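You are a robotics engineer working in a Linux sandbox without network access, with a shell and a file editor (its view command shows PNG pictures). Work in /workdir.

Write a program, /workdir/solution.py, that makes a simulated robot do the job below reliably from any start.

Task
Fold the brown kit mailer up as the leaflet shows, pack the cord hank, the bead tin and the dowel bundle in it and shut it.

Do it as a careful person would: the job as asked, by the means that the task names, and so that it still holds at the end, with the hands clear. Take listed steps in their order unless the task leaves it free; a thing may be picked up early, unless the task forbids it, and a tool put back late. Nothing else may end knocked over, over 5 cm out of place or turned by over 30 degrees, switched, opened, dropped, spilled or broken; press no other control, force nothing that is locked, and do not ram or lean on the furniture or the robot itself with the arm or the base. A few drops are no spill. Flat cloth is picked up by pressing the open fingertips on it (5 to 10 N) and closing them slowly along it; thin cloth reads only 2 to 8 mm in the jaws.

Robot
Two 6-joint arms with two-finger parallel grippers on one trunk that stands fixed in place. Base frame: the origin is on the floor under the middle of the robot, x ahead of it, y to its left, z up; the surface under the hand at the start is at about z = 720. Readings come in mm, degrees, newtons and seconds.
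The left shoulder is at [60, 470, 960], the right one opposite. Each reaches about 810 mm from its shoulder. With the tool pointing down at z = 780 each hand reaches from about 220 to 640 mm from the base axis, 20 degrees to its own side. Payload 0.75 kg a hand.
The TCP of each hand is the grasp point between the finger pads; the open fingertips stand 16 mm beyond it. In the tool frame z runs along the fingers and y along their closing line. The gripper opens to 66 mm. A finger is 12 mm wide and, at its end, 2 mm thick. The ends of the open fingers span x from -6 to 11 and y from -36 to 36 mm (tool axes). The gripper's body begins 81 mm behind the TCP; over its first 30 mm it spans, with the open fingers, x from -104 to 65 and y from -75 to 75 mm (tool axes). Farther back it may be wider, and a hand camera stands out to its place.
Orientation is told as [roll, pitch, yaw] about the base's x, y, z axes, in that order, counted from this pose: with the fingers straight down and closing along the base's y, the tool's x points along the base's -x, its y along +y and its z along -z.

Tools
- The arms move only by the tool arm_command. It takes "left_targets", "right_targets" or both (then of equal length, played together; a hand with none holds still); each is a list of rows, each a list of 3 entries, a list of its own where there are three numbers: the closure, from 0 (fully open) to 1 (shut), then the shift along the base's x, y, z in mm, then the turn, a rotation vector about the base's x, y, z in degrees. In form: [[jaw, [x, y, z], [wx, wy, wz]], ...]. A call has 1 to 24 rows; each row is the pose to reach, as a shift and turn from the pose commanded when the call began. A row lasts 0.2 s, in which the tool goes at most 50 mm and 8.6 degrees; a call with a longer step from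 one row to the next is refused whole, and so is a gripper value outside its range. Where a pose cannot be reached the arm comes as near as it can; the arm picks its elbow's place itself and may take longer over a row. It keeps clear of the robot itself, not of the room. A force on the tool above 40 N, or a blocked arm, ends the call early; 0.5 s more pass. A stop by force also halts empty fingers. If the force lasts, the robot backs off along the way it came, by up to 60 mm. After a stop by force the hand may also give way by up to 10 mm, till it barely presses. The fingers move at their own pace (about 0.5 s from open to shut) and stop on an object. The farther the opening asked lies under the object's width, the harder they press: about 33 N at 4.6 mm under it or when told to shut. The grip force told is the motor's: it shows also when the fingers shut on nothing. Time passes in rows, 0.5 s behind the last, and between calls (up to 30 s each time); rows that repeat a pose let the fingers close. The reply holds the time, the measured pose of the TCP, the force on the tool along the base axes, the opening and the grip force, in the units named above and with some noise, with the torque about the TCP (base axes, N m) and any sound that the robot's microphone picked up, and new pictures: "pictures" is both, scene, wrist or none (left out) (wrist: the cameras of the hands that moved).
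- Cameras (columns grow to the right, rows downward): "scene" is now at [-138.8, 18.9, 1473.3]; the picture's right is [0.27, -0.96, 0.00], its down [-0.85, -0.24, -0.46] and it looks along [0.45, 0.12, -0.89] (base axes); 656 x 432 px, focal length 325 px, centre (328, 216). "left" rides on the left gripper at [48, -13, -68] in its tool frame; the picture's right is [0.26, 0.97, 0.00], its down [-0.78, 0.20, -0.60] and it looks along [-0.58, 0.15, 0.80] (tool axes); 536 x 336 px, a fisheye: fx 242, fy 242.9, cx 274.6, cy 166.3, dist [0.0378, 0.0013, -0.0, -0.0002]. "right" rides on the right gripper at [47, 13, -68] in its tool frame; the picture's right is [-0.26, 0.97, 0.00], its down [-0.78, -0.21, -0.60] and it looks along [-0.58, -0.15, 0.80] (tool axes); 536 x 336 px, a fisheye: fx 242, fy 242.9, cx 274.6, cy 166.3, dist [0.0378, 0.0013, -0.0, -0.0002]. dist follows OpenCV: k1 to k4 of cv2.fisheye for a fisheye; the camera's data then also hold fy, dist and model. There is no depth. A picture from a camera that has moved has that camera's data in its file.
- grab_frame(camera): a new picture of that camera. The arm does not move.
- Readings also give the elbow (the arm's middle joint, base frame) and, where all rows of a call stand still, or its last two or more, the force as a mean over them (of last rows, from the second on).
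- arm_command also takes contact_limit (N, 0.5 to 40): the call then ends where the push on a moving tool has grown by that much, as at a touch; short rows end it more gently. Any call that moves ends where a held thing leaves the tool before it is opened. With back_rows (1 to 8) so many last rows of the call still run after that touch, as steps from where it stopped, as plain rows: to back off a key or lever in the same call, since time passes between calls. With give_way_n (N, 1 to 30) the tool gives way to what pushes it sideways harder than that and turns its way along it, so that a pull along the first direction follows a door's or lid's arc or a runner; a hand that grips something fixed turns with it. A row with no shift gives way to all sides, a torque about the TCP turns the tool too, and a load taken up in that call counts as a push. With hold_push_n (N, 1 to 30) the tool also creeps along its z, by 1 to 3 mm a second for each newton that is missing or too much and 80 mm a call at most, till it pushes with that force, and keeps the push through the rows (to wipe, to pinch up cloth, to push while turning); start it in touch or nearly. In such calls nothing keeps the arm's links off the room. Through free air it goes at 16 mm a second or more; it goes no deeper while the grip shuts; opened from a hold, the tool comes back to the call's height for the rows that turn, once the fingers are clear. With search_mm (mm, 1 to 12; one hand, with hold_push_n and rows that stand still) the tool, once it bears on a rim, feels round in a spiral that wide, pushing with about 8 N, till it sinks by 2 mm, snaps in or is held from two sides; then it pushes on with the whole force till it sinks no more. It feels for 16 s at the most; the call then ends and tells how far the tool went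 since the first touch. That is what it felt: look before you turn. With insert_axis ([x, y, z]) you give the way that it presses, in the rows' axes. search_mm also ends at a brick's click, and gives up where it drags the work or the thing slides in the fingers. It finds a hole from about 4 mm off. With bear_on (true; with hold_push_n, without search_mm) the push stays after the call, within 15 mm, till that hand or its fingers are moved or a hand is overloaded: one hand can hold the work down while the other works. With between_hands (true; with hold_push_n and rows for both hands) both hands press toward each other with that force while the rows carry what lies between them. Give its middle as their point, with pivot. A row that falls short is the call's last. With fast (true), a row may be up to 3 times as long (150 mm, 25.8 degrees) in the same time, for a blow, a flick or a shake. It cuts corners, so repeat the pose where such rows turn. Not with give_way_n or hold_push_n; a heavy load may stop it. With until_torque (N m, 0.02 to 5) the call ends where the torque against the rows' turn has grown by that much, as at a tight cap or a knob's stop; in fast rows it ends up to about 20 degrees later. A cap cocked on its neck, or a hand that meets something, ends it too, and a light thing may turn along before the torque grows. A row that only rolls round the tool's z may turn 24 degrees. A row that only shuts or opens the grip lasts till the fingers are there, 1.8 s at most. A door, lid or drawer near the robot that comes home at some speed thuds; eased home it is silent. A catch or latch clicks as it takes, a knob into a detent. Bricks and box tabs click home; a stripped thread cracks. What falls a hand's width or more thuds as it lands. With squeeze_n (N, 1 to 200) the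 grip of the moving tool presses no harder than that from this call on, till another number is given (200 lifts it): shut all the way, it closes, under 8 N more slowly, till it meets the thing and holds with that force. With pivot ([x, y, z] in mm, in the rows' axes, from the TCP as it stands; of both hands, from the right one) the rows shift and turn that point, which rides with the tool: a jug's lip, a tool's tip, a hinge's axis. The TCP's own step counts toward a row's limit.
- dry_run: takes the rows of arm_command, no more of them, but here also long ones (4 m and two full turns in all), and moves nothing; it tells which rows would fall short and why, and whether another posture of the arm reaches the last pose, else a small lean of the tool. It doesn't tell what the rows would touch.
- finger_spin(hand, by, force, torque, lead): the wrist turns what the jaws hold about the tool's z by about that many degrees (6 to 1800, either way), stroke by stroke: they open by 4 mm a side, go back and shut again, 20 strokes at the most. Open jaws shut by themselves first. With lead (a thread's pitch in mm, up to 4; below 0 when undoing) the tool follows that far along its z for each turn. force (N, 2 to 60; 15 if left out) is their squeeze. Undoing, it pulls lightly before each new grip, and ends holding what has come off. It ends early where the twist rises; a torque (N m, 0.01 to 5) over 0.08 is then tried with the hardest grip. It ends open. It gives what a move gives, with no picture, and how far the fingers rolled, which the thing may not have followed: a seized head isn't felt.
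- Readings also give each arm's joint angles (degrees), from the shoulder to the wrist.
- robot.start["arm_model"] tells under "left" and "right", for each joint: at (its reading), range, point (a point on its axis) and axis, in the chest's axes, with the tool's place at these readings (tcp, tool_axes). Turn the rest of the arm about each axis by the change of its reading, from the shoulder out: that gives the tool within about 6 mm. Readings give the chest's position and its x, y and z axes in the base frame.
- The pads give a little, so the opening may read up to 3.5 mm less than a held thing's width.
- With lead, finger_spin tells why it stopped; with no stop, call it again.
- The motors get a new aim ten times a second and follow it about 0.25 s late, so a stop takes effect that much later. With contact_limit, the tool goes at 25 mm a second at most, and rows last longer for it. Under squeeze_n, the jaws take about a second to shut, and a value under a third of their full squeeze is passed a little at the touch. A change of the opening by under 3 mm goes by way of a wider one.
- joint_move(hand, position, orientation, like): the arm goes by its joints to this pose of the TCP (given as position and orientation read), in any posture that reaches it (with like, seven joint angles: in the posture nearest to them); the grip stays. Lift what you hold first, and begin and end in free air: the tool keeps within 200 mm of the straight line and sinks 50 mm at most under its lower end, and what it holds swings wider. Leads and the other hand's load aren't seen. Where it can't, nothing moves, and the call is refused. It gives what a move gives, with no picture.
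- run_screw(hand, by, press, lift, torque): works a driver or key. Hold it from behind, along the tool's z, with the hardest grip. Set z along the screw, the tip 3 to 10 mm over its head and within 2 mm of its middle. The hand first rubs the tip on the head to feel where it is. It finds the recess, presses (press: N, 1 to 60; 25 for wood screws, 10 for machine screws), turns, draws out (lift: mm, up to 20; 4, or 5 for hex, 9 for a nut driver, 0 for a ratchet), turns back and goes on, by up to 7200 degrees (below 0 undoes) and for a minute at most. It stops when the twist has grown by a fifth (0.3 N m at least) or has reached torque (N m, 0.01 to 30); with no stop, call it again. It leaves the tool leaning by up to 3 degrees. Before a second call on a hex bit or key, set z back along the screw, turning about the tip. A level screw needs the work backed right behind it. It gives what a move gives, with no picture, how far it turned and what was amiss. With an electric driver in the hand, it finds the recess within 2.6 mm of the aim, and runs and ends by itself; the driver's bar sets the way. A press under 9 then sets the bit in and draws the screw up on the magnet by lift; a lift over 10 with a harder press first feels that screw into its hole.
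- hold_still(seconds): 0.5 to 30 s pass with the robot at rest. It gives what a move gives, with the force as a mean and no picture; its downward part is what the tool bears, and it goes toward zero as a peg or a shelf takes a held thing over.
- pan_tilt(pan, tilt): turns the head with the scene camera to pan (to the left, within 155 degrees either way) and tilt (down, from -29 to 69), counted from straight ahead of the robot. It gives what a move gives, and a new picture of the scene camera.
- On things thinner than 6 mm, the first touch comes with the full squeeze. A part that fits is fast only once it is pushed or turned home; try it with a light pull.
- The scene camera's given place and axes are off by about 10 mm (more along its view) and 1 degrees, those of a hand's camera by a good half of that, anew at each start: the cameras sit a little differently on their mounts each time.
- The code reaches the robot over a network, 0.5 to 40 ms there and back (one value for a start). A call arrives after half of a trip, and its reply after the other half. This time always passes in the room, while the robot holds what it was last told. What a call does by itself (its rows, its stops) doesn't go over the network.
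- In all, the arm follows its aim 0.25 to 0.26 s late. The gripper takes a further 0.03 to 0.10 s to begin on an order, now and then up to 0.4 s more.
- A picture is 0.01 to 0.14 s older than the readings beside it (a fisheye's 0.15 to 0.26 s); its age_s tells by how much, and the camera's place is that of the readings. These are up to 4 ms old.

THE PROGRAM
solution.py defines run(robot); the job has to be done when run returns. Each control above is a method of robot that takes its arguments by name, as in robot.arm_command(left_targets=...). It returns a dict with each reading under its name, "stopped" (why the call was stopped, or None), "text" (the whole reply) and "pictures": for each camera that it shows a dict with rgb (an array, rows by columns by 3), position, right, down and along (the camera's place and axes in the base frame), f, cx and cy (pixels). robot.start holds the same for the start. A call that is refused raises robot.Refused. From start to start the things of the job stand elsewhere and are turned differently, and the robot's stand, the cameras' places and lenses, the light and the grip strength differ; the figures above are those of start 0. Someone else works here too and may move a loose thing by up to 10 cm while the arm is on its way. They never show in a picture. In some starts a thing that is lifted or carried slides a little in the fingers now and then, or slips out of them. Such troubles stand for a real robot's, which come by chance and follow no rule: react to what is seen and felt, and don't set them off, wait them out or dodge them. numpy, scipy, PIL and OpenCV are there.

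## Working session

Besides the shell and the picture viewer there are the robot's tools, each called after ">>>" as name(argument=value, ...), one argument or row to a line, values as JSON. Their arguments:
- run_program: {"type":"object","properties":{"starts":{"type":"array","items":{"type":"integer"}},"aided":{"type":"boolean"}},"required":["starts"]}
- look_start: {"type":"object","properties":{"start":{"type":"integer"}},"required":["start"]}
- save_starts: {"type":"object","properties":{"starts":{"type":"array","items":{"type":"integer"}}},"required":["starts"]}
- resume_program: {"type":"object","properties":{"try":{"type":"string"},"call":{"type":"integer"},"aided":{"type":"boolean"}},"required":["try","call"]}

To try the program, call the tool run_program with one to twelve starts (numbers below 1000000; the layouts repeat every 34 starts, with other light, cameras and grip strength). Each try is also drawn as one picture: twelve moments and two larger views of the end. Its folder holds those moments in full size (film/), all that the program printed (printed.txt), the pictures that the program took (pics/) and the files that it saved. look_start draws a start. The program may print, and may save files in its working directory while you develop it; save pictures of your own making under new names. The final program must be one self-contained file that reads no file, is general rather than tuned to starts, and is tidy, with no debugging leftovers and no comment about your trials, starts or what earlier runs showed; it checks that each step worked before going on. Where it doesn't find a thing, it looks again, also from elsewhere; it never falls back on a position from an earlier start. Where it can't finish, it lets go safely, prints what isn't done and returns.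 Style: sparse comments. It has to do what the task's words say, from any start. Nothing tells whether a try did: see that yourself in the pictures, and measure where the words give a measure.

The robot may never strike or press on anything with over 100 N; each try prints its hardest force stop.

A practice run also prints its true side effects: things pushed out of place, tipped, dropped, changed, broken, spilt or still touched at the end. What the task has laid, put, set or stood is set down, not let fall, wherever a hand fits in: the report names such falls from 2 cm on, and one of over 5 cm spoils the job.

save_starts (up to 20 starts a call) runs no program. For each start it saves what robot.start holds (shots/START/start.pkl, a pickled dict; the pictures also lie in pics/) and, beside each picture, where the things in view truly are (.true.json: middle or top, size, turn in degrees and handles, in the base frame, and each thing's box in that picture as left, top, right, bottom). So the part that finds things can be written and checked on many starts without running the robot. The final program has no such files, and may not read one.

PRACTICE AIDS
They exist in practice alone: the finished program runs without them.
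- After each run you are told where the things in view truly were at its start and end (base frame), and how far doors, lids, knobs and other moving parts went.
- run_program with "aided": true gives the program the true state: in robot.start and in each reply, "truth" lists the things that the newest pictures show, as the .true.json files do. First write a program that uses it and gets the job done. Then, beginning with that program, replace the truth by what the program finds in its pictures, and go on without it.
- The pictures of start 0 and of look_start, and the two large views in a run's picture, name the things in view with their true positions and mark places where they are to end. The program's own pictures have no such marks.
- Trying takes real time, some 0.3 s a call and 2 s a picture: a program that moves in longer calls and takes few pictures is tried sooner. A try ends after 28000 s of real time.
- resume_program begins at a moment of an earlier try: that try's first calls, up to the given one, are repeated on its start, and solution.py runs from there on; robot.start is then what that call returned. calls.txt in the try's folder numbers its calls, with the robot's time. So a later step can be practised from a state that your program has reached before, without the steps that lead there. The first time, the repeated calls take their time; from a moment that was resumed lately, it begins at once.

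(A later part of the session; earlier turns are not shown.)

```bash
cd /workdir && cat src/f_pack.py
```

```text
# ---------------------------------------------------------------- packing

WORK_AREA = (215, -520), (690, 520)
LOOKOUTS = [(430, 380, 240, 90), (500, 270, 230, 180), (430, 220, 240, 90), (340, 270, 260, 0)]  # x, y, height, roll
GRIP_HEIGHT = 11.
# Where a thing goes in the box, and how the hand tilts to get by the lid.
SLOTS_IN_BOX = {'cord hank': ((23, -25), -28), 'bead tin': ((22, 48), -24), 'dowel bundle': ((-17, 0), -4)}


def footprint(name, place, rim=0.):
    half = np.array(SIZES[name][:2]) / 2 + rim
    points = np.unique(block((0, -half[0], half[0], -half[1], half[1]), (0, -half[0], half[0], -half[1], half[1]), 8), axis=0)
    return place(points[np.hypot(*points[:, :2].T) < half[0] + 1] if name == 'bead tin' else points)


def grip_on(centre, R, jaw=0., back=0.):
    return Way(centre + (6 - back) * R[:, 2], R, jaw)


class Packer(Folder):
    def look_about(self, x, y, z, roll):
        goals = {h: Way(vec(x, y * SIDE[h], TABLE + z), attitude(SIDE[h], roll=roll), 66) for h in SIDE}
        return self.views(goals) + [self.look_down()]

    def search(self, names, views):
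        """Looks from one place after another till the things show clearly."""
        for lookout, needed in zip(LOOKOUTS, (.72, .66, .6, .55)):
            views = views + self.look_about(*lookout)
            found = {name: find_thing(views, name, *WORK_AREA) for name in names}
            score, name = min((score, name) for name, (score, _) in found.items())
            if score > needed:
                self.places.update({name: place for name, (_, place) in found.items()})
                return views
        raise Trouble('the %s is not to be seen' % name)

    def survey(self):
        clutter = find_clutter(self.search(SIZES, self.look_about(*LOOKOUTS[-1])), *WORK_AREA)
        things = np.vstack([footprint(name, place) for name, place in self.places.items()])
        self.clutter = clutter[cKDTree(things).query(clutter)[0] > 20]
        self.far = max(self.far, things[:, 0].max())

    def locate(self, name, views):
        """Finds a thing in the box, else near where it was, else anywhere."""
        for at, reach, needed in ((self.box.origin, (50, 85), .55), (self.places[name].origin, (130, 130), .7)):
            score, place = find_thing(views, name, at[:2] - reach, at[:2] + reach)
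            if score > needed:
                self.places[name] = place
                return
        self.search([name], views)

    def grips(self, hand, name, tilts):
        """Ways to take a thing, the best first: (worth, tilt along it, its turn, tool axes)."""
        arm, place, found = self.hands[hand], self.places[name], []
        centre, jaw, obstacles = place(0, 0, GRIP_HEIGHT), min(66, SIZES[name][1] + 24), self.obstacles(hand)
        near = [footprint(n, p) + 14 * UP for n, p in self.places.items() if n != name]
        near = cKDTree(np.vstack(near + [np.zeros((1, 3))]))
        for yaw in range(0, 360, 20) if name == 'bead tin' else (place.yaw, place.yaw + 180):
            for along in tilts:
                for across in (0, 8, -8, 16, -16):
                    R = rz(yaw) @ rx(across) @ ry(along) @ DOWN
                    ways = [grip_on(centre + abs(sin(across)) * jaw / 3 * UP, R, jaw, back) for back in (0, 45, 100)]
                    margin = min(arm.margin(w.p, w.R) for w in ways)
                    if margin > 2:
                        room = min(self.room(ways, obstacles, -20), 3 * near.query(hand_points(ways[0]))[0].min() - 9)
                        found.append((min(margin, 9) + min(room, 14) - .7 * abs(across), along, yaw, ways[0]))
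                        break
        return sorted(found, key=lambda g: -g[0])

    def take(self, hand, name, plan):
        """plan gives the grip and what goes with it. It is made anew where the thing is not as last seen."""
        for _ in range(4):
            was, (way, rest) = self.places[name], plan()
            hover = shifted(way, way.R @ (20, 0, -100), 66)
            if self.hands[hand].margin(hover.p, hover.R) < 2:
                hover = shifted(way, -100 * way.R[:, 2], 66)
            self.locate(name, self.views({hand: hover}))
            now = self.places[name]
            twist = 0 if name == 'bead tin' else wrap(now.yaw - was.yaw, 180)
            if np.linalg.norm(now.origin - was.origin) < 14 and abs(twist) < 12:
                break
        else:
            raise Trouble('the %s does not stay in its place' % name)
        way = Way(now.origin + rz(twist) @ (way.p - was.origin), rz(twist) @ way.R, way.jaw)
        self.travel({hand: shifted(way, -70 * way.R[:, 2])})
        self.hands.reach(hand, shifted(way, -32 * way.R[:, 2]))
        self.hands.go(hand, way, step=14, free=.6)
        self.hands.go(hand, way._replace(jaw=0), rest=4, squeeze_n=20)
        self.check_grip(hand, name)
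        self.hands.carrying, self.taken = name, (hand, name, way._replace(jaw=0))
        self.hands.go(hand, shifted(way, 42 * UP, 0), step=20)
        return rest

    def check_grip(self, hand, name):
        if not -9 < self.hands[hand].gap - SIZES[name][1] < 6:
            raise Trouble('the %s is not in the fingers' % name)

    def put(self, hand, name, way, above):
        self.travel({hand: shifted(way, above)})
        self.hands.reach(hand, shifted(way, above * .8))
        self.check_grip(hand, name)
        self.hands.go(hand, way, step=16, free=.6)
        self.check_grip(hand, name)
        self.hands.carrying = None
        jaw = self.hands[hand].gap + 8
        self.hands.go(hand, way._replace(jaw=jaw), rest=2)
        self.hands.go(hand, shifted(way, above, jaw), step=25)

    def put_back(self):
        """What is still in the fingers goes back to where it lay."""
        if self.hands.carrying:
            hand, name, way = self.taken
            with suppress(Trouble, self.robot.Refused):
                self.check_grip(hand, name)
                self.put(hand, name, way, 42 * UP)

    def hand_for(self, name):
        return 'left' if self.places[name].y > 0 else 'right'

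    def pack(self, name):
        hand = self.hand_for(name)
        self.travel({OTHER[hand]: shifted(self.station(OTHER[hand]), -110 * SIDE[hand] * OUT)})
        arm, obstacles, (at, tilt) = self.hands[hand], self.obstacles(hand), SLOTS_IN_BOX[name]
        width, height = SIZES[name][1:]
        centre = self.box(*at, CARD + GRIP_HEIGHT + 1 + sin(-tilt) * (width - height / 2) / 2)
        ends = []
        for along in range(-32, 33, 4):
            for yaw in (90, -90):
                R = ry(tilt) @ rz(yaw) @ ry(along) @ DOWN
                way = grip_on(centre, self.box.R @ R, width + 7)
                above = self.box.R @ vec(80 * R[0, 2] / R[2, 2] - 6, 0, 80)
                ways = [shifted(way, above * f) for f in (0, .3, .6, 1)]
                margin = min(arm.margin(w.p, w.R) for w in ways)
                if margin > 3:
                    points = np.vstack([hand_points(w) for w in ways])
                    clear = obstacles.query(points[points[:, 2] > TABLE + 25], distance_upper_bound=30)[0].min()
                    ends.append((min(margin, 9) + 2 * min(clear, 9) - .1 * abs(along), along, way._replace(jaw=0), above))

        def plan():
            options = [(worth + value - .02 * np.abs(arm.joints(*grip[:2]) - arm.joints(*way[:2])).max(), grip, (way, above))
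                       for worth, along, _, grip in self.grips(hand, name, {end[1] for end in ends})
                       for value, same, way, above in ends if same == along]
            if not options:
                raise Trouble('the %s is out of reach' % name)
            return max(options, key=lambda option: option[0])[1:]

        self.put(hand, name, *self.take(hand, name, plan))
        self.places[name] = Frame(*centre[:2], self.box.yaw + 90)
        views = self.observe()
        with suppress(Trouble):  # if it shows nowhere, it lies where the fingers let go of it
            self.locate(name, views)

    def park(self, name, busy):
        """Sets a thing down where the work does not need the table. busy: points that have to stay free."""
        hand = self.hand_for(name)
        arm = self.hands[hand]

        def plan():
            place = self.places[name]
            others = [footprint(n, p, 10) for n, p in self.places.items() if n != name]
            free = cKDTree(np.vstack([busy, self.clutter] + others))
            spots = []
            for x in np.arange(270, 570, 10.):
                for y in np.arange(170, 430, 10.) * SIDE[hand]:
                    for yaw in (0, 45, 90, 135) if name != 'bead tin' else (0,):
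                        points = footprint(name, Frame(x, y, yaw))
                        room = min(free.query(points)[0].min(), self.far + 8 - points[:, 0].max(), points[:, 0].min() - 245)
                        stretch = np.linalg.norm((shoulder(hand) - (x, y, 0))[:2])
                        spots.append((min(room, 16) - .01 * np.hypot(x - place.x, y - place.y) - .1 * max(0, stretch - 530), x, y, yaw))
            grips = self.grips(hand, name, range(-32, 33, 8))
            for _, along, grip_yaw, grip in sorted(grips, key=lambda g: .1 * abs(g[1]) - g[0])[:12]:
                for _, x, y, yaw in sorted(spots, reverse=True)[:6]:
                    turns = [yaw, yaw + 180] if name != 'bead tin' else [grip_yaw + t for t in (0, 30, -30, 60, -60)]
                    for to in sorted(turns, key=lambda t: abs(wrap(t - grip_yaw))):
                        swing = rz(to - grip_yaw)
                        way = Way(vec(x, y, TABLE + .5) + swing @ (grip.p - place.origin), swing @ grip.R, 0)
                        if min(arm.margin(way.p + z * UP, way.R) for z in (0, 45)) > 4:
                            return grip, (way, Frame(x, y, yaw))
            raise Trouble('the %s cannot be moved out of the way' % name)

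        way, place = self.take(hand, name, plan)
        self.put(hand, name, way, 42 * UP)
        self.places[name] = place
```

```bash
cd /workdir && cat src/c_things.py src/g_job.py; cat dev/x21.py
```

```text
# ---------------------------------------------------------------- the things in pictures

# corner: radius of the outline's corners; band: width of the paper band; level: the height at which the outline shows;
# warmth: the range of the thing's own; contrast: how warmth and brightness count at its outline.
Looks = namedtuple('Looks', 'corner band level warmth contrast')
LOOKS = {'bead tin': Looks(22, 0, 20, (-2, .02), (-5, 4)), 'cord hank': Looks(14, 23, 15, (.42, 2), (4, 0)),
         'dowel bundle': Looks(2, 32, 12, (.14, .68), (4, 2))}


def features(name):
    """Groups of edge points (place, outward direction, contrast), all of which a match needs."""
    (length, width, _), looks = SIZES[name], LOOKS[name]
    if not looks.band:
        rim = [vec(cos(t), sin(t)) for t in range(0, 360, 18)]
        return [[(looks.corner * out, out, looks.contrast) for out in rim[k:k + 5]] for k in range(0, 20, 5)]
    a, b = length / 2 - looks.corner, width / 2 - looks.corner
    end = [(vec(a, b * np.sign(t)) + looks.corner * vec(cos(t), sin(t)), vec(cos(t), sin(t)))
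           for t in ((0,) if b > looks.corner else range(-75, 76, 30))]
    end += [(vec(x, s * width / 2), vec(0, s)) for x in np.arange(looks.band / 2 + 6, a, 9) for s in (1, -1)]
    return ([[(s * at, s * out, looks.contrast) for at, out in end] for s in (1, -1)] +
            [[(vec(s * looks.band / 2, y * width), vec(-s, 0), (3, -2)) for y in (-.27, 0, .27)] for s in (1, -1)])


def match_thing(views, name, xs, ys, yaws):
    """For each turn and place, how like the thing the pictures are there, from 0 to 1."""
    cell, looks, groups = xs[1] - xs[0], LOOKS[name], features(name)
    m, apart = int(SIZES[name][0] / 2 / cell) + 6, 1.5 * cell + 1.5
    X, Y = np.meshgrid(*(a[0] + cell * np.arange(-m, len(a) + m) for a in (xs, ys)), indexing='ij')
    points = np.stack([X, Y, np.full_like(X, TABLE + looks.level)], -1)
    total, weights = np.zeros((2, len(groups), len(yaws), len(xs), len(ys)), np.float32)

    def at(image, offset):
        i, j = m + np.int32(np.round(offset / cell))
        return image[i:i + len(xs), j:j + len(ys)]

    for view in views:
        px, away = view.project(points), view.p - points
        warmth, light = cv2.split(cv2.GaussianBlur(sample(view.colours, px), (0, 0), .4 + .7 / cell))
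        sharp = np.float32(view.open(px) * np.minimum(1, view.data['f'] * away[..., 2] / (away ** 2).sum(-1)))
        # Glare pales the colours, and a washed-out patch tells little.
        warmth *= np.interp(light, (5, 5.2, 5.32, 5.42, 5.5), (1, 1.15, 1.45, 1.9, 2.6))
        sharp *= np.interp(cv2.blur(light, (int(40 / cell),) * 2), (5.1, 5.4), (1, .25))
        own = np.clip(.5 + np.minimum(warmth - looks.warmth[0], looks.warmth[1] - warmth) / .12, 0, 1)
        for k, yaw in enumerate(yaws if sharp.any() else ()):
            R = rz(yaw)[:2, :2]
            for g, group in enumerate(groups):
                for place, out, (by_warmth, by_light) in group:
                    inner, outer = R @ (place - apart * out), R @ (place + apart * out)
                    fall = by_warmth * (at(warmth, inner) - at(warmth, outer)) + by_light * (at(light, inner) - at(light, outer))
                    weight = np.minimum(at(sharp, inner), at(sharp, outer)) / len(group)
                    total[g, k] += weight * np.tanh(fall) * at(own, inner)
                    weights[g, k] += weight
    return np.clip((total + .01) / (weights + .04), .02, 1).prod(0) ** (1 / len(groups))


def find_thing(views, name, low, high):
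    """The best match for a thing within a rectangle of the table: how good it is, and its place."""
    def best(xs, ys, yaws):
        score = match_thing(views, name, xs, ys, yaws)
        return score, np.stack(np.meshgrid(yaws, xs, ys, indexing='ij'), -1)[..., [1, 2, 0]]

    turns = LOOKS[name].band > 0
    score, places = best(*(np.arange(a, b, 3.) for a, b in zip(low, high)), np.arange(0, 180, 10) if turns else [0])
    (x, y, yaw), near = places[score == score.max()][0], np.arange(-8, 8.1, 1.)
    fine, places = best(x + near, y + near, yaw + 1.5 * near if turns else [0])
    return score.max(), Frame(*np.average(places.reshape(-1, 3), 0, np.exp((fine - fine.max()) / .015).ravel()))


def find_clutter(views, low, high):
    """Points of the table where something stands or lies, or where the table ends."""
    X, Y = np.meshgrid(*(np.arange(a, b, 4.) for a, b in zip(low, high)), indexing='ij')
    odd, bare, seen = np.zeros((3, *X.shape), bool)
    for view in views:
        px = view.project(np.stack([X, Y, np.full_like(X, TABLE + 6)], -1))
        r, g, b = np.log(sample(view.rgb, px) + 6).transpose(2, 0, 1)
        green, shown = g - (r + b) / 2, view.open(px)
        cord = cv2.morphologyEx(green, cv2.MORPH_TOPHAT, np.ones((5, 5))) > .11
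        odd |= shown & ((r - .4 * g - .6 * b > .24) | cord & (g > 4.2))
        bare |= shown & ((g - r > .07) | (g > 5))
        seen |= shown
    taken = odd | seen & ~bare
    return np.c_[X[taken], Y[taken], np.full(taken.sum(), TABLE)]


# ---------------------------------------------------------------- the job

class Job(Packer):
    leeway = 1.

    def try_once(self, what, act, panels=()):
        """Does a step as far as it goes, then looks at what has come of it."""
        try:
            act()
        except (Trouble, self.robot.Refused) as trouble:
            print('%s: %s' % (what, trouble))
            self.withdraw()
        self.observe(*panels)

    def attempt(self, what, done, act, panels, tries):
        for _ in range(tries):
            if not done():
                self.try_once(what, act, panels)
        return done()

    def ensure(self, what, done, act, *panels, tries=4):
        if not self.attempt(what, done, act, panels, tries):
            raise Trouble('could not ' + what)

    def within(self, low, high, *panels):
        return lambda: all(low <= self.angles[name] <= high for name in panels)

    def improve(self, what, panel, least, act, *others):
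        """least: the angle that will do, and the one that is worth a second try."""
        self.attempt(what, self.within(least[1], 115, panel), act, (panel, *others), 2)
        self.ensure(what, self.within(least[0], 115, panel), act, panel, *others, tries=2)

    def slide_to(self, goal):
        slide, near = (self.carry, vec(16, 28, 6)) if self.angles['front'] > 70 else (self.drag, vec(10, 15, 3.5))
        self.attempt('slide the mailer into place', lambda: (np.abs(self.box.values() - goal.values()) < near * self.leeway).all(),
                     lambda: slide(goal), (), 3)

    def in_place(self, act, stand=1):
        """The same act, once the mailer is where the hands reach best."""
        def placed():
            self.slide_to(self.stands[stand])
            try:
                act()
            except OutOfReach:
                self.leeway = .5
                raise
        return placed

    def set_up(self):
        for last in (False, False, True):
            try:
                self.calibrate()
                break
            except Trouble:
                if last:
                    raise
        self.survey()
        y = np.clip(self.box.y, -20, 10)
        self.stands = Frame(np.clip(self.box.x, 308, 320), y, 0), Frame(402, y, 0)

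    def clear_table(self):
        first, second = self.stands
        blank = (card_points(Frame(0, 0, 0), {}) * (1, 1, 0))[::3]
        busy = np.vstack([Frame(*(self.box.values() * (1 - f) + first.values() * f))(blank) for f in np.linspace(0, 1, 6)] +
                         [second(block((0, -130, 85, -265, 265), (0, -130, 85, -265, 265))),
                          first(block((0, 140, 205, -250, 0), (0, 140, 205, -250, 0)))])
        tree = cKDTree(busy)
        for name in sorted(SIZES, key=lambda name: -SIZES[name][0]):
            def clear():
                place = self.places[name]
                stretch = np.linalg.norm((place.origin - shoulder(self.hand_for(name)))[:2])
                return tree.query(footprint(name, place))[0].min() > 7 and stretch < 575
            self.handle(name, 'move the %s out of the way' % name, clear, lambda: self.park(name, busy))

    def handle(self, name, what, done, act):
        for _ in range(6):
            if done():
                return
            try:
                act()
            except (Trouble, self.robot.Refused) as trouble:
                print('%s: %s' % (what, trouble))
                self.put_back()
                self.withdraw()
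                self.locate(name, self.observe())
        if not done():
            raise Trouble('could not ' + what)

    def raise_walls(self):
        self.ensure('lift the lid', self.within(25, 100, 'back'), self.in_place(self.lift_lid, 0), 'back', 'lid', 'right wing', tries=7)
        self.ensure('raise the back wall', self.within(75, 100, 'back'), self.in_place(self.raise_back), 'back', 'lid', 'right wing')
        self.ensure('flatten the right wing', self.within(-20, 14, 'right wing'), self.in_place(self.flatten_wing), 'right wing', 'back', 'lid')
        self.ensure('lift the front wall', self.within(24, 100, 'front'), self.in_place(self.lift_front), 'front', 'right front ear', tries=7)
        self.improve('raise the front wall', 'front', (76, 82), self.raise_front, 'right front ear', 'left front ear')

    def turn_in_ears(self):
        for hand in ('right', 'left'):
            ears = {wall: '%s %s ear' % (hand, wall) for wall in ('back', 'front')}
            turn_in = self.in_place(lambda: self.turn_ears(hand, [wall for wall, ear in ears.items() if self.angles[ear] < 74]))
            self.ensure('turn in the %s ears' % hand, self.within(74, 100, *ears.values()), turn_in, *ears, *ears.values())
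        self.try_once('square the walls', lambda: self.square_walls('left'), ('front', 'back'))

    def roll_sides(self):
        for hand in ('right', 'left'):
            parts = [hand + ' ' + part for part in ('outer', 'top', 'inner')]

            def rolled():
                return hand in self.latched and self.angles[parts[0]] > 78 and sum(map(self.angles.get, parts[1:])) > 150

            self.ensure('roll the %s wall' % hand, rolled, self.in_place(lambda: self.roll_side(hand)), *parts, tries=12)
            self.fixed.update(dict.fromkeys(parts + [hand + ' front ear', hand + ' back ear'], 90.))
            self.try_once('seat the %s wall' % hand, lambda: self.seat_side(hand))

    def packed(self, name):
        return (np.abs(self.box.local(self.places[name].origin)[:2]) < (48, 78)).all()

    def pack_things(self):
        for name in SLOTS_IN_BOX:
            self.handle(name, 'pack the ' + name, lambda: self.packed(name), lambda: self.pack(name))

    def fold_flaps(self):
        self.ensure('fold the tuck flap', self.within(48, 100, 'tuck'), self.in_place(lambda: self.fold_tuck('left')), 'tuck', 'back', 'lid')
        for hand in SIDE:
            wing, tops = hand + ' wing', [160, 158, 154, 147]
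            self.ensure('crease the ' + wing, self.within(24, 115, wing), self.in_place(lambda: self.crease_wing(hand)), wing, 'back', 'lid')
            self.improve('fold the ' + wing, wing, (83, 86), self.in_place(lambda: self.fold_wing(hand, tops.pop())), 'back', 'lid')

    def shut_lid(self):
        def close():
            if self.angles['lid'] > 68:
                return self.press_lid('left')
            if self.angles['lid'] > 18:
                self.try_once('open the lid again', self.in_place(lambda: self.fold_tuck('left')), ('lid', 'tuck', 'back'))
                self.fold_flaps()
            self.in_place(self.shut)()

        self.attempt('shut the lid', self.within(89, 105, 'lid'), close, ('lid', 'tuck'), 3)
        self.ensure('shut the lid', self.within(86, 105, 'lid'), close, 'lid', 'tuck', tries=2)

    STEPS = [('find the mailer and the things', set_up), ('clear the table', clear_table),
             ('raise the front and back walls', raise_walls), ('turn in the ears', turn_in_ears),
             ('roll the side walls', roll_sides), ('pack the things', pack_things),
             ('fold the wings and the tuck flap', fold_flaps), ('shut the lid', shut_lid)]


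def run(robot):
    job = Job(robot)
    for i, (_, step) in enumerate(Job.STEPS):
        try:
            step(job)
        except (Trouble, robot.Refused) as trouble:
            job.withdraw()
            print('Stopped: %s. Not done: %s.' % (trouble, '; '.join(what for what, _ in Job.STEPS[i:])))
            return
    print('The mailer is folded, packed and shut.')
# practice only: lets go of each thing once on its way to the box, and breaks off the first shutting
_put, _roof = Job.put, Job.roof
def put(s, hand, name, way, above):
    if s.stage == 5 and above[2] > 60 and name not in s.dropped:
        s.dropped = s.dropped + (name,)
        rng = np.random.default_rng(int(abs(s.box.x * 1e4)) + len(s.dropped))
        path = s.route(hand, shifted(way, above), [])
        k = int(len(path) * rng.uniform(.15, 1.1)) + 1
        s.hands.move({hand: path[:k]}, step=48, swing=8.4)
        here = s.hands[hand].here(); note('LET GO', name, s.box.local(here.p))
        s.hands.go(hand, here._replace(jaw=s.hands[hand].gap + 10), rest=2)
        s.hands.go(hand, here._replace(jaw=0), rest=6)
        raise Trouble('let go')
    _put(s, hand, name, way, above)
def roof(s, hand, slope, *a):
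    if 'lid' not in s.dropped and slope == (70, 55, 42, 32, 20)[int(s.stands[0].x * 1e3 + s.shift[0] * 1e3) % 4 + 1]:
        s.dropped = s.dropped + ('lid',); note('BREAK OFF', slope)
        raise Trouble('broken off')
    return _roof(s, hand, slope, *a)
Dev.put, Dev.roof, Dev.dropped = put, roof, ()
```

>>> run_program(
  starts=[2041,2042,2044,2045,2047,2048,2050,2051,2053,2054,2056,2057],
)

```text
start 2041: the program ran to its end; ended at 1240 s after 506 calls; force stops 0; side effects: none; picture: runs/094_start2041/film.png
truly, at the start (base frame, mm): brown kit mailer middle [379.0, -1.0, 721.0], turned -58.0 degrees; cord hank middle [491.0, 312.0, 730.0], turned -153.0 degrees; brown kit mailer inside top [382.0, 1.0, 723.0], turned -58.0 degrees; bead tin middle [321.0, 296.0, 730.0], turned -82.0 degrees; dowel bundle middle [547.0, -303.0, 728.0], turned 34.0 degrees; brown kit mailer left lid wing middle [464.0, 174.0, 721.0], turned to 0.0 degrees (shut 90.0, open 0.0); brown kit mailer left back ear middle [388.0, 139.0, 721.0], turned to 0.0 degrees (shut 90.0, open 0.0); yellow cord peg middle [427.0, 417.0, 730.0], turned -90.0 degrees; brown kit mailer left inner wall middle [280.0, 157.0, 721.0], turned to 0.0 degrees (shut 90.0, open 0.0); brown kit mailer left wall top middle [297.0, 130.0, 721.0], turned to 0.0 degrees (shut 90.0, open 0.0); brown kit mailer left outer wall middle [314.0, 103.0, 721.0], turned to -0.0 degrees (shut 90.0, open 0.0); brown kit mailer lid middle [518.0, 87.0, 721.0], turned to -0.0 degrees (shut 90.0, open 0.0); brown kit mailer tuck flap middle [584.0, 128.0, 721.0], turned to -0.0 degrees (shut 90.0, open 0.0); brown kit mailer back wall middle [449.0, 43.0, 721.0], turned to -0.0 degrees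 (shut 90.0, open 0.0); yellow swag cord middle [339.0, 485.0, 724.0]; brown kit mailer front wall middle [309.0, -45.0, 721.0], turned to 0.0 degrees (shut 90.0, open 0.0)
truly, at the end (base frame, mm): brown kit mailer right wall top middle [410.0, -107.0, 780.0], turned to 89.3 degrees (shut 90.0, open 0.0); brown kit mailer left wall top middle [412.0, 73.0, 780.0], turned to 90.1 degrees (shut 90.0, open 0.0); brown kit mailer right front ear middle [378.0, -107.0, 751.0], turned to 89.4 degrees (shut 90.0, open 0.0); brown kit mailer left front ear middle [379.0, 73.0, 751.0], turned to 89.4 degrees (shut 90.0, open 0.0); brown kit mailer right outer wall middle [410.0, -111.0, 751.0], turned to 89.5 degrees (shut 90.0, open 0.0); brown kit mailer left lid wing middle [413.0, 65.0, 756.0], turned to 88.9 degrees (shut 90.0, open 0.0); brown kit mailer right lid wing middle [411.0, -98.0, 756.0], turned to 92.6 degrees (shut 90.0, open 0.0); brown kit mailer left outer wall middle [412.0, 77.0, 751.0], turned to 89.5 degrees (shut 90.0, open 0.0); brown kit mailer right inner wall middle [410.0, -103.0, 751.0], turned to 90.0 degrees (shut 90.0, open 0.0); brown kit mailer left inner wall middle [412.0, 69.0, 751.0], turned to 89.2 degrees (shut 90.0, open 0.0); brown kit mailer lid middle [412.0, -17.0, 777.0], turned to 91.8 degrees (shut 90.0, open 0.0); brown kit mailer front wall middle [355.0, -17.0, 750.0], turned to 85.6 degrees (shut 90.0, open 0.0); brown kit mailer tuck flap middle [360.0, -17.0, 749.0], turned to 87.6 degrees (shut 90.0, open 0.0); brown kit mailer back wall middle [465.0, -17.0, 751.0], turned to 90.8 degrees (shut 90.0, open 0.0); yellow cord peg middle [427.0, 417.0, 730.0], turned -90.0 degrees; yellow swag cord middle [339.0, 485.0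, 724.0]
truly, parts that move: brown kit mailer left lid wing turns from 90 (shut) to 0 (open) degrees: 0 at the start, -1.8 to 147.7 on the way, 88.9 at the end; brown kit mailer left back ear turns from 90 (shut) to 0 (open) degrees: 0 at the start, -17.3 to 146.9 on the way, 89.5 at the end; brown kit mailer left inner wall turns from 90 (shut) to 0 (open) degrees: 0 at the start, 0 to 108.6 on the way, 89.2 at the end; brown kit mailer left wall top turns from 90 (shut) to 0 (open) degrees: 0 at the start, -1 to 98.1 on the way, 90.1 at the end; brown kit mailer left outer wall turns from 90 (shut) to 0 (open) degrees: -0 at the start, -0.8 to 90.6 on the way, 89.5 at the end; brown kit mailer lid turns from 90 (shut) to 0 (open) degrees: -0 at the start, -6.6 to 91.8 on the way, 91.8 at the end; brown kit mailer tuck flap turns from 90 (shut) to 0 (open) degrees: -0 at the start, -0 to 116.7 on the way, 87.6 at the end; brown kit mailer back wall turns from 90 (shut) to 0 (open) degrees: -0 at the start, -0 to 95.2 on the way, 90.8 at the end
The mailer is folded, packed and shut.

start 2042: the program ran to its end; ended at 1325 s after 524 calls; force stops 0; side effects: none; picture: runs/094_start2042/film.png
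truly, at the start (base frame, mm): brown kit mailer middle [353.0, -34.0, 721.0], turned -76.0 degrees; cord hank middle [417.0, 266.0, 730.0], turned -65.0 degrees; brown kit mailer inside top [356.0, -33.0, 723.0], turned -76.0 degrees; bead tin middle [543.0, 184.0, 730.0], turned -7.0 degrees; dowel bundle middle [525.0, -220.0, 728.0], turned 12.0 degrees; brown kit mailer left inner wall middle [307.0, 147.0, 721.0], turned to 0.0 degrees (shut 90.0, open 0.0); brown kit mailer left wall top middle [315.0, 116.0, 721.0], turned to 0.0 degrees (shut 90.0, open 0.0); brown kit mailer left back ear middle [404.0, 96.0, 721.0], turned to 0.0 degrees (shut 90.0, open 0.0); brown kit mailer left outer wall middle [323.0, 84.0, 721.0], turned to -0.0 degrees (shut 90.0, open 0.0); brown kit mailer front wall middle [272.0, -54.0, 721.0], turned to 0.0 degrees (shut 90.0, open 0.0); brown kit mailer right outer wall middle [382.0, -153.0, 721.0], turned to -0.0 degrees (shut 90.0, open 0.0); brown kit mailer right front ear middle [301.0, -164.0, 721.0], turned to -0.0 degrees (shut 90.0, open 0.0); brown kit mailer left lid wing middle [488.0, 106.0, 721.0], turned to 0.0 degrees (shut 90.0, open 0.0); brown kit mailer right wall top middle [390.0, -185.0, 721.0], turned to 0.0 degrees (shut 90.0, open 0.0); yellow cord peg middle [377.0, 367.0, 730.0], turned -90.0 degrees; brown kit mailer back wall middle [433.0, -14.0, 721.0], turned to -0.0 degrees (shut 90.0, open 0.0)
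truly, at the end (base frame, mm): brown kit mailer right wall top middle [407.0, -116.0, 780.0], turned to 89.5 degrees (shut 90.0, open 0.0); brown kit mailer left wall top middle [404.0, 65.0, 779.0], turned to 93.1 degrees (shut 90.0, open 0.0); brown kit mailer left front ear middle [371.0, 64.0, 751.0], turned to 89.4 degrees (shut 90.0, open 0.0); brown kit mailer right front ear middle [374.0, -116.0, 751.0], turned to 89.7 degrees (shut 90.0, open 0.0); brown kit mailer right outer wall middle [407.0, -119.0, 751.0], turned to 89.5 degrees (shut 90.0, open 0.0); brown kit mailer right lid wing middle [408.0, -106.0, 756.0], turned to 95.0 degrees (shut 90.0, open 0.0); brown kit mailer left lid wing middle [405.0, 56.0, 756.0], turned to 90.1 degrees (shut 90.0, open 0.0); brown kit mailer left outer wall middle [404.0, 68.0, 751.0], turned to 89.5 degrees (shut 90.0, open 0.0); brown kit mailer right inner wall middle [407.0, -112.0, 751.0], turned to 89.8 degrees (shut 90.0, open 0.0); brown kit mailer left inner wall middle [404.0, 61.0, 751.0], turned to 86.2 degrees (shut 90.0, open 0.0); brown kit mailer lid middle [406.0, -26.0, 777.0], turned to 91.2 degrees (shut 90.0, open 0.0); brown kit mailer front wall middle [349.0, -27.0, 750.0], turned to 85.2 degrees (shut 90.0, open 0.0); brown kit mailer tuck flap middle [354.0, -27.0, 749.0], turned to 88.2 degrees (shut 90.0, open 0.0); brown kit mailer back wall middle [459.0, -25.0, 751.0], turned to 91.3 degrees (shut 90.0, open 0.0); yellow cord peg middle [377.0, 367.0, 730.0], turned -90.0 degrees; yellow swag cord middle [289.0, 435.0, 724.0]
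truly, parts that move: brown kit mailer left inner wall turns from 90 (shut) to 0 (open) degrees: 0 at the start, -0.8 to 109.5 on the way, 86.2 at the end; brown kit mailer left wall top turns from 90 (shut) to 0 (open) degrees: 0 at the start, -0.9 to 98.3 on the way, 93.1 at the end; brown kit mailer left back ear turns from 90 (shut) to 0 (open) degrees: 0 at the start, -18.3 to 144.3 on the way, 89.4 at the end; brown kit mailer left outer wall turns from 90 (shut) to 0 (open) degrees: -0 at the start, -0.4 to 90.5 on the way, 89.5 at the end; brown kit mailer front wall turns from 90 (shut) to 0 (open) degrees: 0 at the start, 0 to 145.8 on the way, 85.2 at the end; brown kit mailer right outer wall turns from 90 (shut) to 0 (open) degrees: -0 at the start, -2.9 to 90.6 on the way, 89.5 at the end; brown kit mailer right front ear turns from 90 (shut) to 0 (open) degrees: -0 at the start, -22.7 to 155.8 on the way, 89.7 at the end; brown kit mailer left lid wing turns from 90 (shut) to 0 (open) degrees: 0 at the start, 0 to 152.1 on the way, 90.1 at the end
lift the lid: a flap slid off the right fingertip
The mailer is folded, packed and shut.

start 2044: the program ran to its end; ended at 1292 s after 494 calls; force stops 0; side effects: none; picture: runs/094_start2044/film.png
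truly, at the start (base frame, mm): brown kit mailer middle [348.0, -2.0, 721.0], turned -82.0 degrees; cord hank middle [635.0, 168.0, 730.0], turned 73.0 degrees; brown kit mailer inside top [352.0, -1.0, 723.0], turned -82.0 degrees; bead tin middle [604.0, 278.0, 730.0], turned 96.0 degrees; dowel bundle middle [568.0, -299.0, 728.0], turned 166.0 degrees; brown kit mailer right wall top middle [371.0, -155.0, 721.0], turned to 0.0 degrees (shut 90.0, open 0.0); brown kit mailer right outer wall middle [366.0, -123.0, 721.0], turned to -0.0 degrees (shut 90.0, open 0.0); brown kit mailer right inner wall middle [375.0, -186.0, 721.0], turned to 0.0 degrees (shut 90.0, open 0.0); brown kit mailer right back ear middle [445.0, -102.0, 721.0], turned to 0.0 degrees (shut 90.0, open 0.0); brown kit mailer right front ear middle [284.0, -126.0, 721.0], turned to -0.0 degrees (shut 90.0, open 0.0); brown kit mailer left inner wall middle [320.0, 183.0, 721.0], turned to 0.0 degrees (shut 90.0, open 0.0); brown kit mailer left wall top middle [325.0, 152.0, 721.0], turned to 0.0 degrees (shut 90.0, open 0.0); brown kit mailer left outer wall middle [330.0, 120.0, 721.0], turned to -0.0 degrees (shut 90.0, open 0.0); brown kit mailer left back ear middle [412.0, 123.0, 721.0], turned to 0.0 degrees (shut 90.0, open 0.0); yellow cord peg middle [427.0, 317.0, 730.0], turned -90.0 degrees; brown kit mailer right lid wing middle [526.0, -79.0, 721.0], turned to 0.0 degrees (shut 90.0, open 0.0)
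truly, at the end (base frame, mm): brown kit mailer left wall top middle [393.0, 96.0, 779.0], turned to 91.7 degrees (shut 90.0, open 0.0); brown kit mailer right wall top middle [401.0, -84.0, 780.0], turned to 89.4 degrees (shut 90.0, open 0.0); brown kit mailer left front ear middle [360.0, 95.0, 751.0], turned to 89.4 degrees (shut 90.0, open 0.0); brown kit mailer right front ear middle [367.0, -85.0, 751.0], turned to 89.6 degrees (shut 90.0, open 0.0); brown kit mailer left outer wall middle [393.0, 100.0, 751.0], turned to 89.5 degrees (shut 90.0, open 0.0); brown kit mailer left lid wing middle [394.0, 88.0, 756.0], turned to 90.8 degrees (shut 90.0, open 0.0); brown kit mailer left inner wall middle [393.0, 92.0, 751.0], turned to 87.6 degrees (shut 90.0, open 0.0); brown kit mailer right lid wing middle [401.0, -75.0, 756.0], turned to 91.6 degrees (shut 90.0, open 0.0); brown kit mailer right outer wall middle [401.0, -87.0, 751.0], turned to 89.5 degrees (shut 90.0, open 0.0); brown kit mailer right inner wall middle [400.0, -80.0, 751.0], turned to 89.9 degrees (shut 90.0, open 0.0); brown kit mailer lid middle [397.0, 6.0, 777.0], turned to 91.2 degrees (shut 90.0, open 0.0); brown kit mailer front wall middle [340.0, 4.0, 750.0], turned to 84.3 degrees (shut 90.0, open 0.0); brown kit mailer tuck flap middle [345.0, 4.0, 749.0], turned to 88.2 degrees (shut 90.0, open 0.0); brown kit mailer back wall middle [450.0, 8.0, 751.0], turned to 91.3 degrees (shut 90.0, open 0.0); yellow cord peg middle [427.0, 317.0, 730.0], turned -90.0 degrees; yellow swag cord middle [339.0, 385.0, 724.0]
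truly, parts that move: brown kit mailer right wall top turns from 90 (shut) to 0 (open) degrees: 0 at the start, -0.9 to 97.6 on the way, 89.4 at the end; brown kit mailer right outer wall turns from 90 (shut) to 0 (open) degrees: -0 at the start, -2.8 to 90.6 on the way, 89.5 at the end; brown kit mailer right inner wall turns from 90 (shut) to 0 (open) degrees: 0 at the start, 0 to 108.7 on the way, 89.9 at the end; brown kit mailer right back ear turns from 90 (shut) to 0 (open) degrees: 0 at the start, -19.4 to 142.9 on the way, 89.5 at the end; brown kit mailer right front ear turns from 90 (shut) to 0 (open) degrees: -0 at the start, -20.9 to 155.4 on the way, 89.6 at the end; brown kit mailer left inner wall turns from 90 (shut) to 0 (open) degrees: 0 at the start, 0 to 108.4 on the way, 87.6 at the end; brown kit mailer left wall top turns from 90 (shut) to 0 (open) degrees: 0 at the start, -0.7 to 98.4 on the way, 91.7 at the end; brown kit mailer left outer wall turns from 90 (shut) to 0 (open) degrees: -0 at the start, -0.5 to 90.5 on the way, 89.5 at the end
The mailer is folded, packed and shut.

start 2045: the program ran to its end; ended at 1250 s after 523 calls; force stops 0; side effects: none; picture: runs/094_start2045/film.png
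truly, at the start (base frame, mm): brown kit mailer middle [306.0, 39.0, 721.0], turned -92.0 degrees; cord hank middle [303.0, 325.0, 730.0], turned 0.0 degrees; brown kit mailer inside top [310.0, 39.0, 723.0], turned -92.0 degrees; bead tin middle [531.0, 259.0, 730.0], turned -143.0 degrees; dowel bundle middle [461.0, -281.0, 728.0], turned -86.0 degrees; brown kit mailer right outer wall middle [301.0, -83.0, 721.0], turned to -0.0 degrees (shut 90.0, open 0.0); brown kit mailer right wall top middle [299.0, -116.0, 721.0], turned to 0.0 degrees (shut 90.0, open 0.0); brown kit mailer right front ear middle [219.0, -71.0, 721.0], turned to -0.0 degrees (shut 90.0, open 0.0); brown kit mailer right inner wall middle [298.0, -147.0, 721.0], turned to 0.0 degrees (shut 90.0, open 0.0); brown kit mailer right back ear middle [383.0, -78.0, 721.0], turned to 0.0 degrees (shut 90.0, open 0.0); brown kit mailer front wall middle [223.0, 43.0, 721.0], turned to 0.0 degrees (shut 90.0, open 0.0); brown kit mailer back wall middle [389.0, 36.0, 721.0], turned to -0.0 degrees (shut 90.0, open 0.0); brown kit mailer right lid wing middle [466.0, -71.0, 721.0], turned to 0.0 degrees (shut 90.0, open 0.0); brown kit mailer lid middle [470.0, 32.0, 721.0], turned to -0.0 degrees (shut 90.0, open 0.0); yellow cord peg middle [377.0, 417.0, 730.0], turned -90.0 degrees; brown kit mailer left outer wall middle [311.0, 161.0, 721.0], turned to -0.0 degrees (shut 90.0, open 0.0)
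truly, at the end (base frame, mm): brown kit mailer right wall top middle [408.0, -75.0, 779.0], turned to 90.8 degrees (shut 90.0, open 0.0); brown kit mailer left wall top middle [406.0, 105.0, 780.0], turned to 88.0 degrees (shut 90.0, open 0.0); brown kit mailer right front ear middle [375.0, -76.0, 751.0], turned to 89.4 degrees (shut 90.0, open 0.0); brown kit mailer left front ear middle [373.0, 105.0, 751.0], turned to 89.4 degrees (shut 90.0, open 0.0); brown kit mailer right outer wall middle [408.0, -79.0, 751.0], turned to 89.5 degrees (shut 90.0, open 0.0); brown kit mailer right lid wing middle [412.0, -66.0, 756.0], turned to 94.5 degrees (shut 90.0, open 0.0); brown kit mailer right inner wall middle [408.0, -72.0, 751.0], turned to 88.5 degrees (shut 90.0, open 0.0); brown kit mailer left outer wall middle [406.0, 108.0, 751.0], turned to 89.5 degrees (shut 90.0, open 0.0); brown kit mailer left lid wing middle [410.0, 96.0, 756.0], turned to 93.3 degrees (shut 90.0, open 0.0); brown kit mailer left inner wall middle [406.0, 101.0, 751.0], turned to 91.3 degrees (shut 90.0, open 0.0); brown kit mailer lid middle [411.0, 15.0, 777.0], turned to 94.5 degrees (shut 90.0, open 0.0); brown kit mailer front wall middle [350.0, 14.0, 750.0], turned to 84.1 degrees (shut 90.0, open 0.0); brown kit mailer tuck flap middle [357.0, 14.0, 749.0], turned to 84.5 degrees (shut 90.0, open 0.0); brown kit mailer back wall middle [462.0, 15.0, 751.0], turned to 88.0 degrees (shut 90.0, open 0.0); yellow cord peg middle [377.0, 417.0, 730.0], turned -90.0 degrees; yellow swag cord middle [289.0, 485.0, 724.0]
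truly, parts that move: brown kit mailer right outer wall turns from 90 (shut) to 0 (open) degrees: -0 at the start, -0 to 91 on the way, 89.5 at the end; brown kit mailer right wall top turns from 90 (shut) to 0 (open) degrees: 0 at the start, -0.8 to 96.3 on the way, 90.8 at the end; brown kit mailer right front ear turns from 90 (shut) to 0 (open) degrees: -0 at the start, -14.7 to 155.4 on the way, 89.4 at the end; brown kit mailer right inner wall turns from 90 (shut) to 0 (open) degrees: 0 at the start, -0.1 to 109.2 on the way, 88.5 at the end; brown kit mailer right back ear turns from 90 (shut) to 0 (open) degrees: 0 at the start, -19.9 to 145.3 on the way, 89.4 at the end; brown kit mailer front wall turns from 90 (shut) to 0 (open) degrees: 0 at the start, 0 to 142.4 on the way, 84.1 at the end; brown kit mailer back wall turns from 90 (shut) to 0 (open) degrees: -0 at the start, -0 to 96.3 on the way, 88 at the end; brown kit mailer right lid wing turns from 90 (shut) to 0 (open) degrees: 0 at the start, -16.5 to 159.2 on the way, 94.5 at the end
The mailer is folded, packed and shut.

start 2047: the program ran to its end; ended at 1304 s after 504 calls; force stops 0; side effects: none; picture: runs/094_start2047/film.png
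truly, at the start (base frame, mm): brown kit mailer middle [307.0, -37.0, 721.0], turned -80.0 degrees; cord hank middle [456.0, 221.0, 730.0], turned -76.0 degrees; brown kit mailer inside top [311.0, -36.0, 723.0], turned -80.0 degrees; bead tin middle [360.0, 311.0, 730.0], turned 70.0 degrees; dowel bundle middle [448.0, -257.0, 728.0], turned 89.0 degrees; brown kit mailer right back ear middle [407.0, -134.0, 721.0], turned to 0.0 degrees (shut 90.0, open 0.0); brown kit mailer right outer wall middle [328.0, -157.0, 721.0], turned to -0.0 degrees (shut 90.0, open 0.0); brown kit mailer right wall top middle [334.0, -189.0, 721.0], turned to 0.0 degrees (shut 90.0, open 0.0); brown kit mailer right inner wall middle [339.0, -220.0, 721.0], turned to 0.0 degrees (shut 90.0, open 0.0); brown kit mailer right lid wing middle [487.0, -109.0, 721.0], turned to 0.0 degrees (shut 90.0, open 0.0); brown kit mailer back wall middle [388.0, -22.0, 721.0], turned to -0.0 degrees (shut 90.0, open 0.0); brown kit mailer right front ear middle [246.0, -163.0, 721.0], turned to -0.0 degrees (shut 90.0, open 0.0); brown kit mailer lid middle [469.0, -8.0, 721.0], turned to -0.0 degrees (shut 90.0, open 0.0); brown kit mailer front wall middle [225.0, -51.0, 721.0], turned to 0.0 degrees (shut 90.0, open 0.0); brown kit mailer left inner wall middle [274.0, 147.0, 721.0], turned to 0.0 degrees (shut 90.0, open 0.0); yellow cord peg middle [327.0, 367.0, 730.0], turned -90.0 degrees
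truly, at the end (base frame, mm): brown kit mailer right wall top middle [416.0, -109.0, 780.0], turned to 88.6 degrees (shut 90.0, open 0.0); brown kit mailer left wall top middle [413.0, 72.0, 779.0], turned to 93.4 degrees (shut 90.0, open 0.0); brown kit mailer right front ear middle [383.0, -109.0, 751.0], turned to 89.4 degrees (shut 90.0, open 0.0); brown kit mailer left front ear middle [380.0, 71.0, 751.0], turned to 89.4 degrees (shut 90.0, open 0.0); brown kit mailer right lid wing middle [416.0, -100.0, 756.0], turned to 90.6 degrees (shut 90.0, open 0.0); brown kit mailer right outer wall middle [416.0, -112.0, 751.0], turned to 89.5 degrees (shut 90.0, open 0.0); brown kit mailer left lid wing middle [414.0, 62.0, 756.0], turned to 93.0 degrees (shut 90.0, open 0.0); brown kit mailer left outer wall middle [413.0, 75.0, 751.0], turned to 89.5 degrees (shut 90.0, open 0.0); brown kit mailer right inner wall middle [416.0, -105.0, 751.0], turned to 90.7 degrees (shut 90.0, open 0.0); brown kit mailer left inner wall middle [413.0, 68.0, 751.0], turned to 85.9 degrees (shut 90.0, open 0.0); brown kit mailer lid middle [415.0, -18.0, 777.0], turned to 91.2 degrees (shut 90.0, open 0.0); brown kit mailer front wall middle [358.0, -19.0, 750.0], turned to 84.9 degrees (shut 90.0, open 0.0); brown kit mailer tuck flap middle [363.0, -19.0, 749.0], turned to 88.2 degrees (shut 90.0, open 0.0); brown kit mailer back wall middle [468.0, -18.0, 751.0], turned to 91.3 degrees (shut 90.0, open 0.0); yellow cord peg middle [327.0, 367.0, 730.0], turned -90.0 degrees; green cord peg middle [492.0, 418.0, 730.0], turned -90.0 degrees
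truly, parts that move: brown kit mailer right back ear turns from 90 (shut) to 0 (open) degrees: 0 at the start, -19.2 to 140 on the way, 89.4 at the end; brown kit mailer right outer wall turns from 90 (shut) to 0 (open) degrees: -0 at the start, -1.1 to 90.5 on the way, 89.5 at the end; brown kit mailer right wall top turns from 90 (shut) to 0 (open) degrees: 0 at the start, -0.8 to 93.9 on the way, 88.6 at the end; brown kit mailer right inner wall turns from 90 (shut) to 0 (open) degrees: 0 at the start, 0 to 109 on the way, 90.7 at the end; brown kit mailer right lid wing turns from 90 (shut) to 0 (open) degrees: 0 at the start, -17.4 to 152.9 on the way, 90.6 at the end; brown kit mailer back wall turns from 90 (shut) to 0 (open) degrees: -0 at the start, -0.1 to 95.4 on the way, 91.3 at the end; brown kit mailer right front ear turns from 90 (shut) to 0 (open) degrees: -0 at the start, -21.7 to 149.4 on the way, 89.4 at the end; brown kit mailer lid turns from 90 (shut) to 0 (open) degrees: -0 at the start, -5.2 to 91.2 on the way, 91.2 at the end
The mailer is folded, packed and shut.

start 2048: the program ran to its end; ended at 1189 s after 487 calls; force stops 0; side effects: none; picture: runs/094_start2048/film.png
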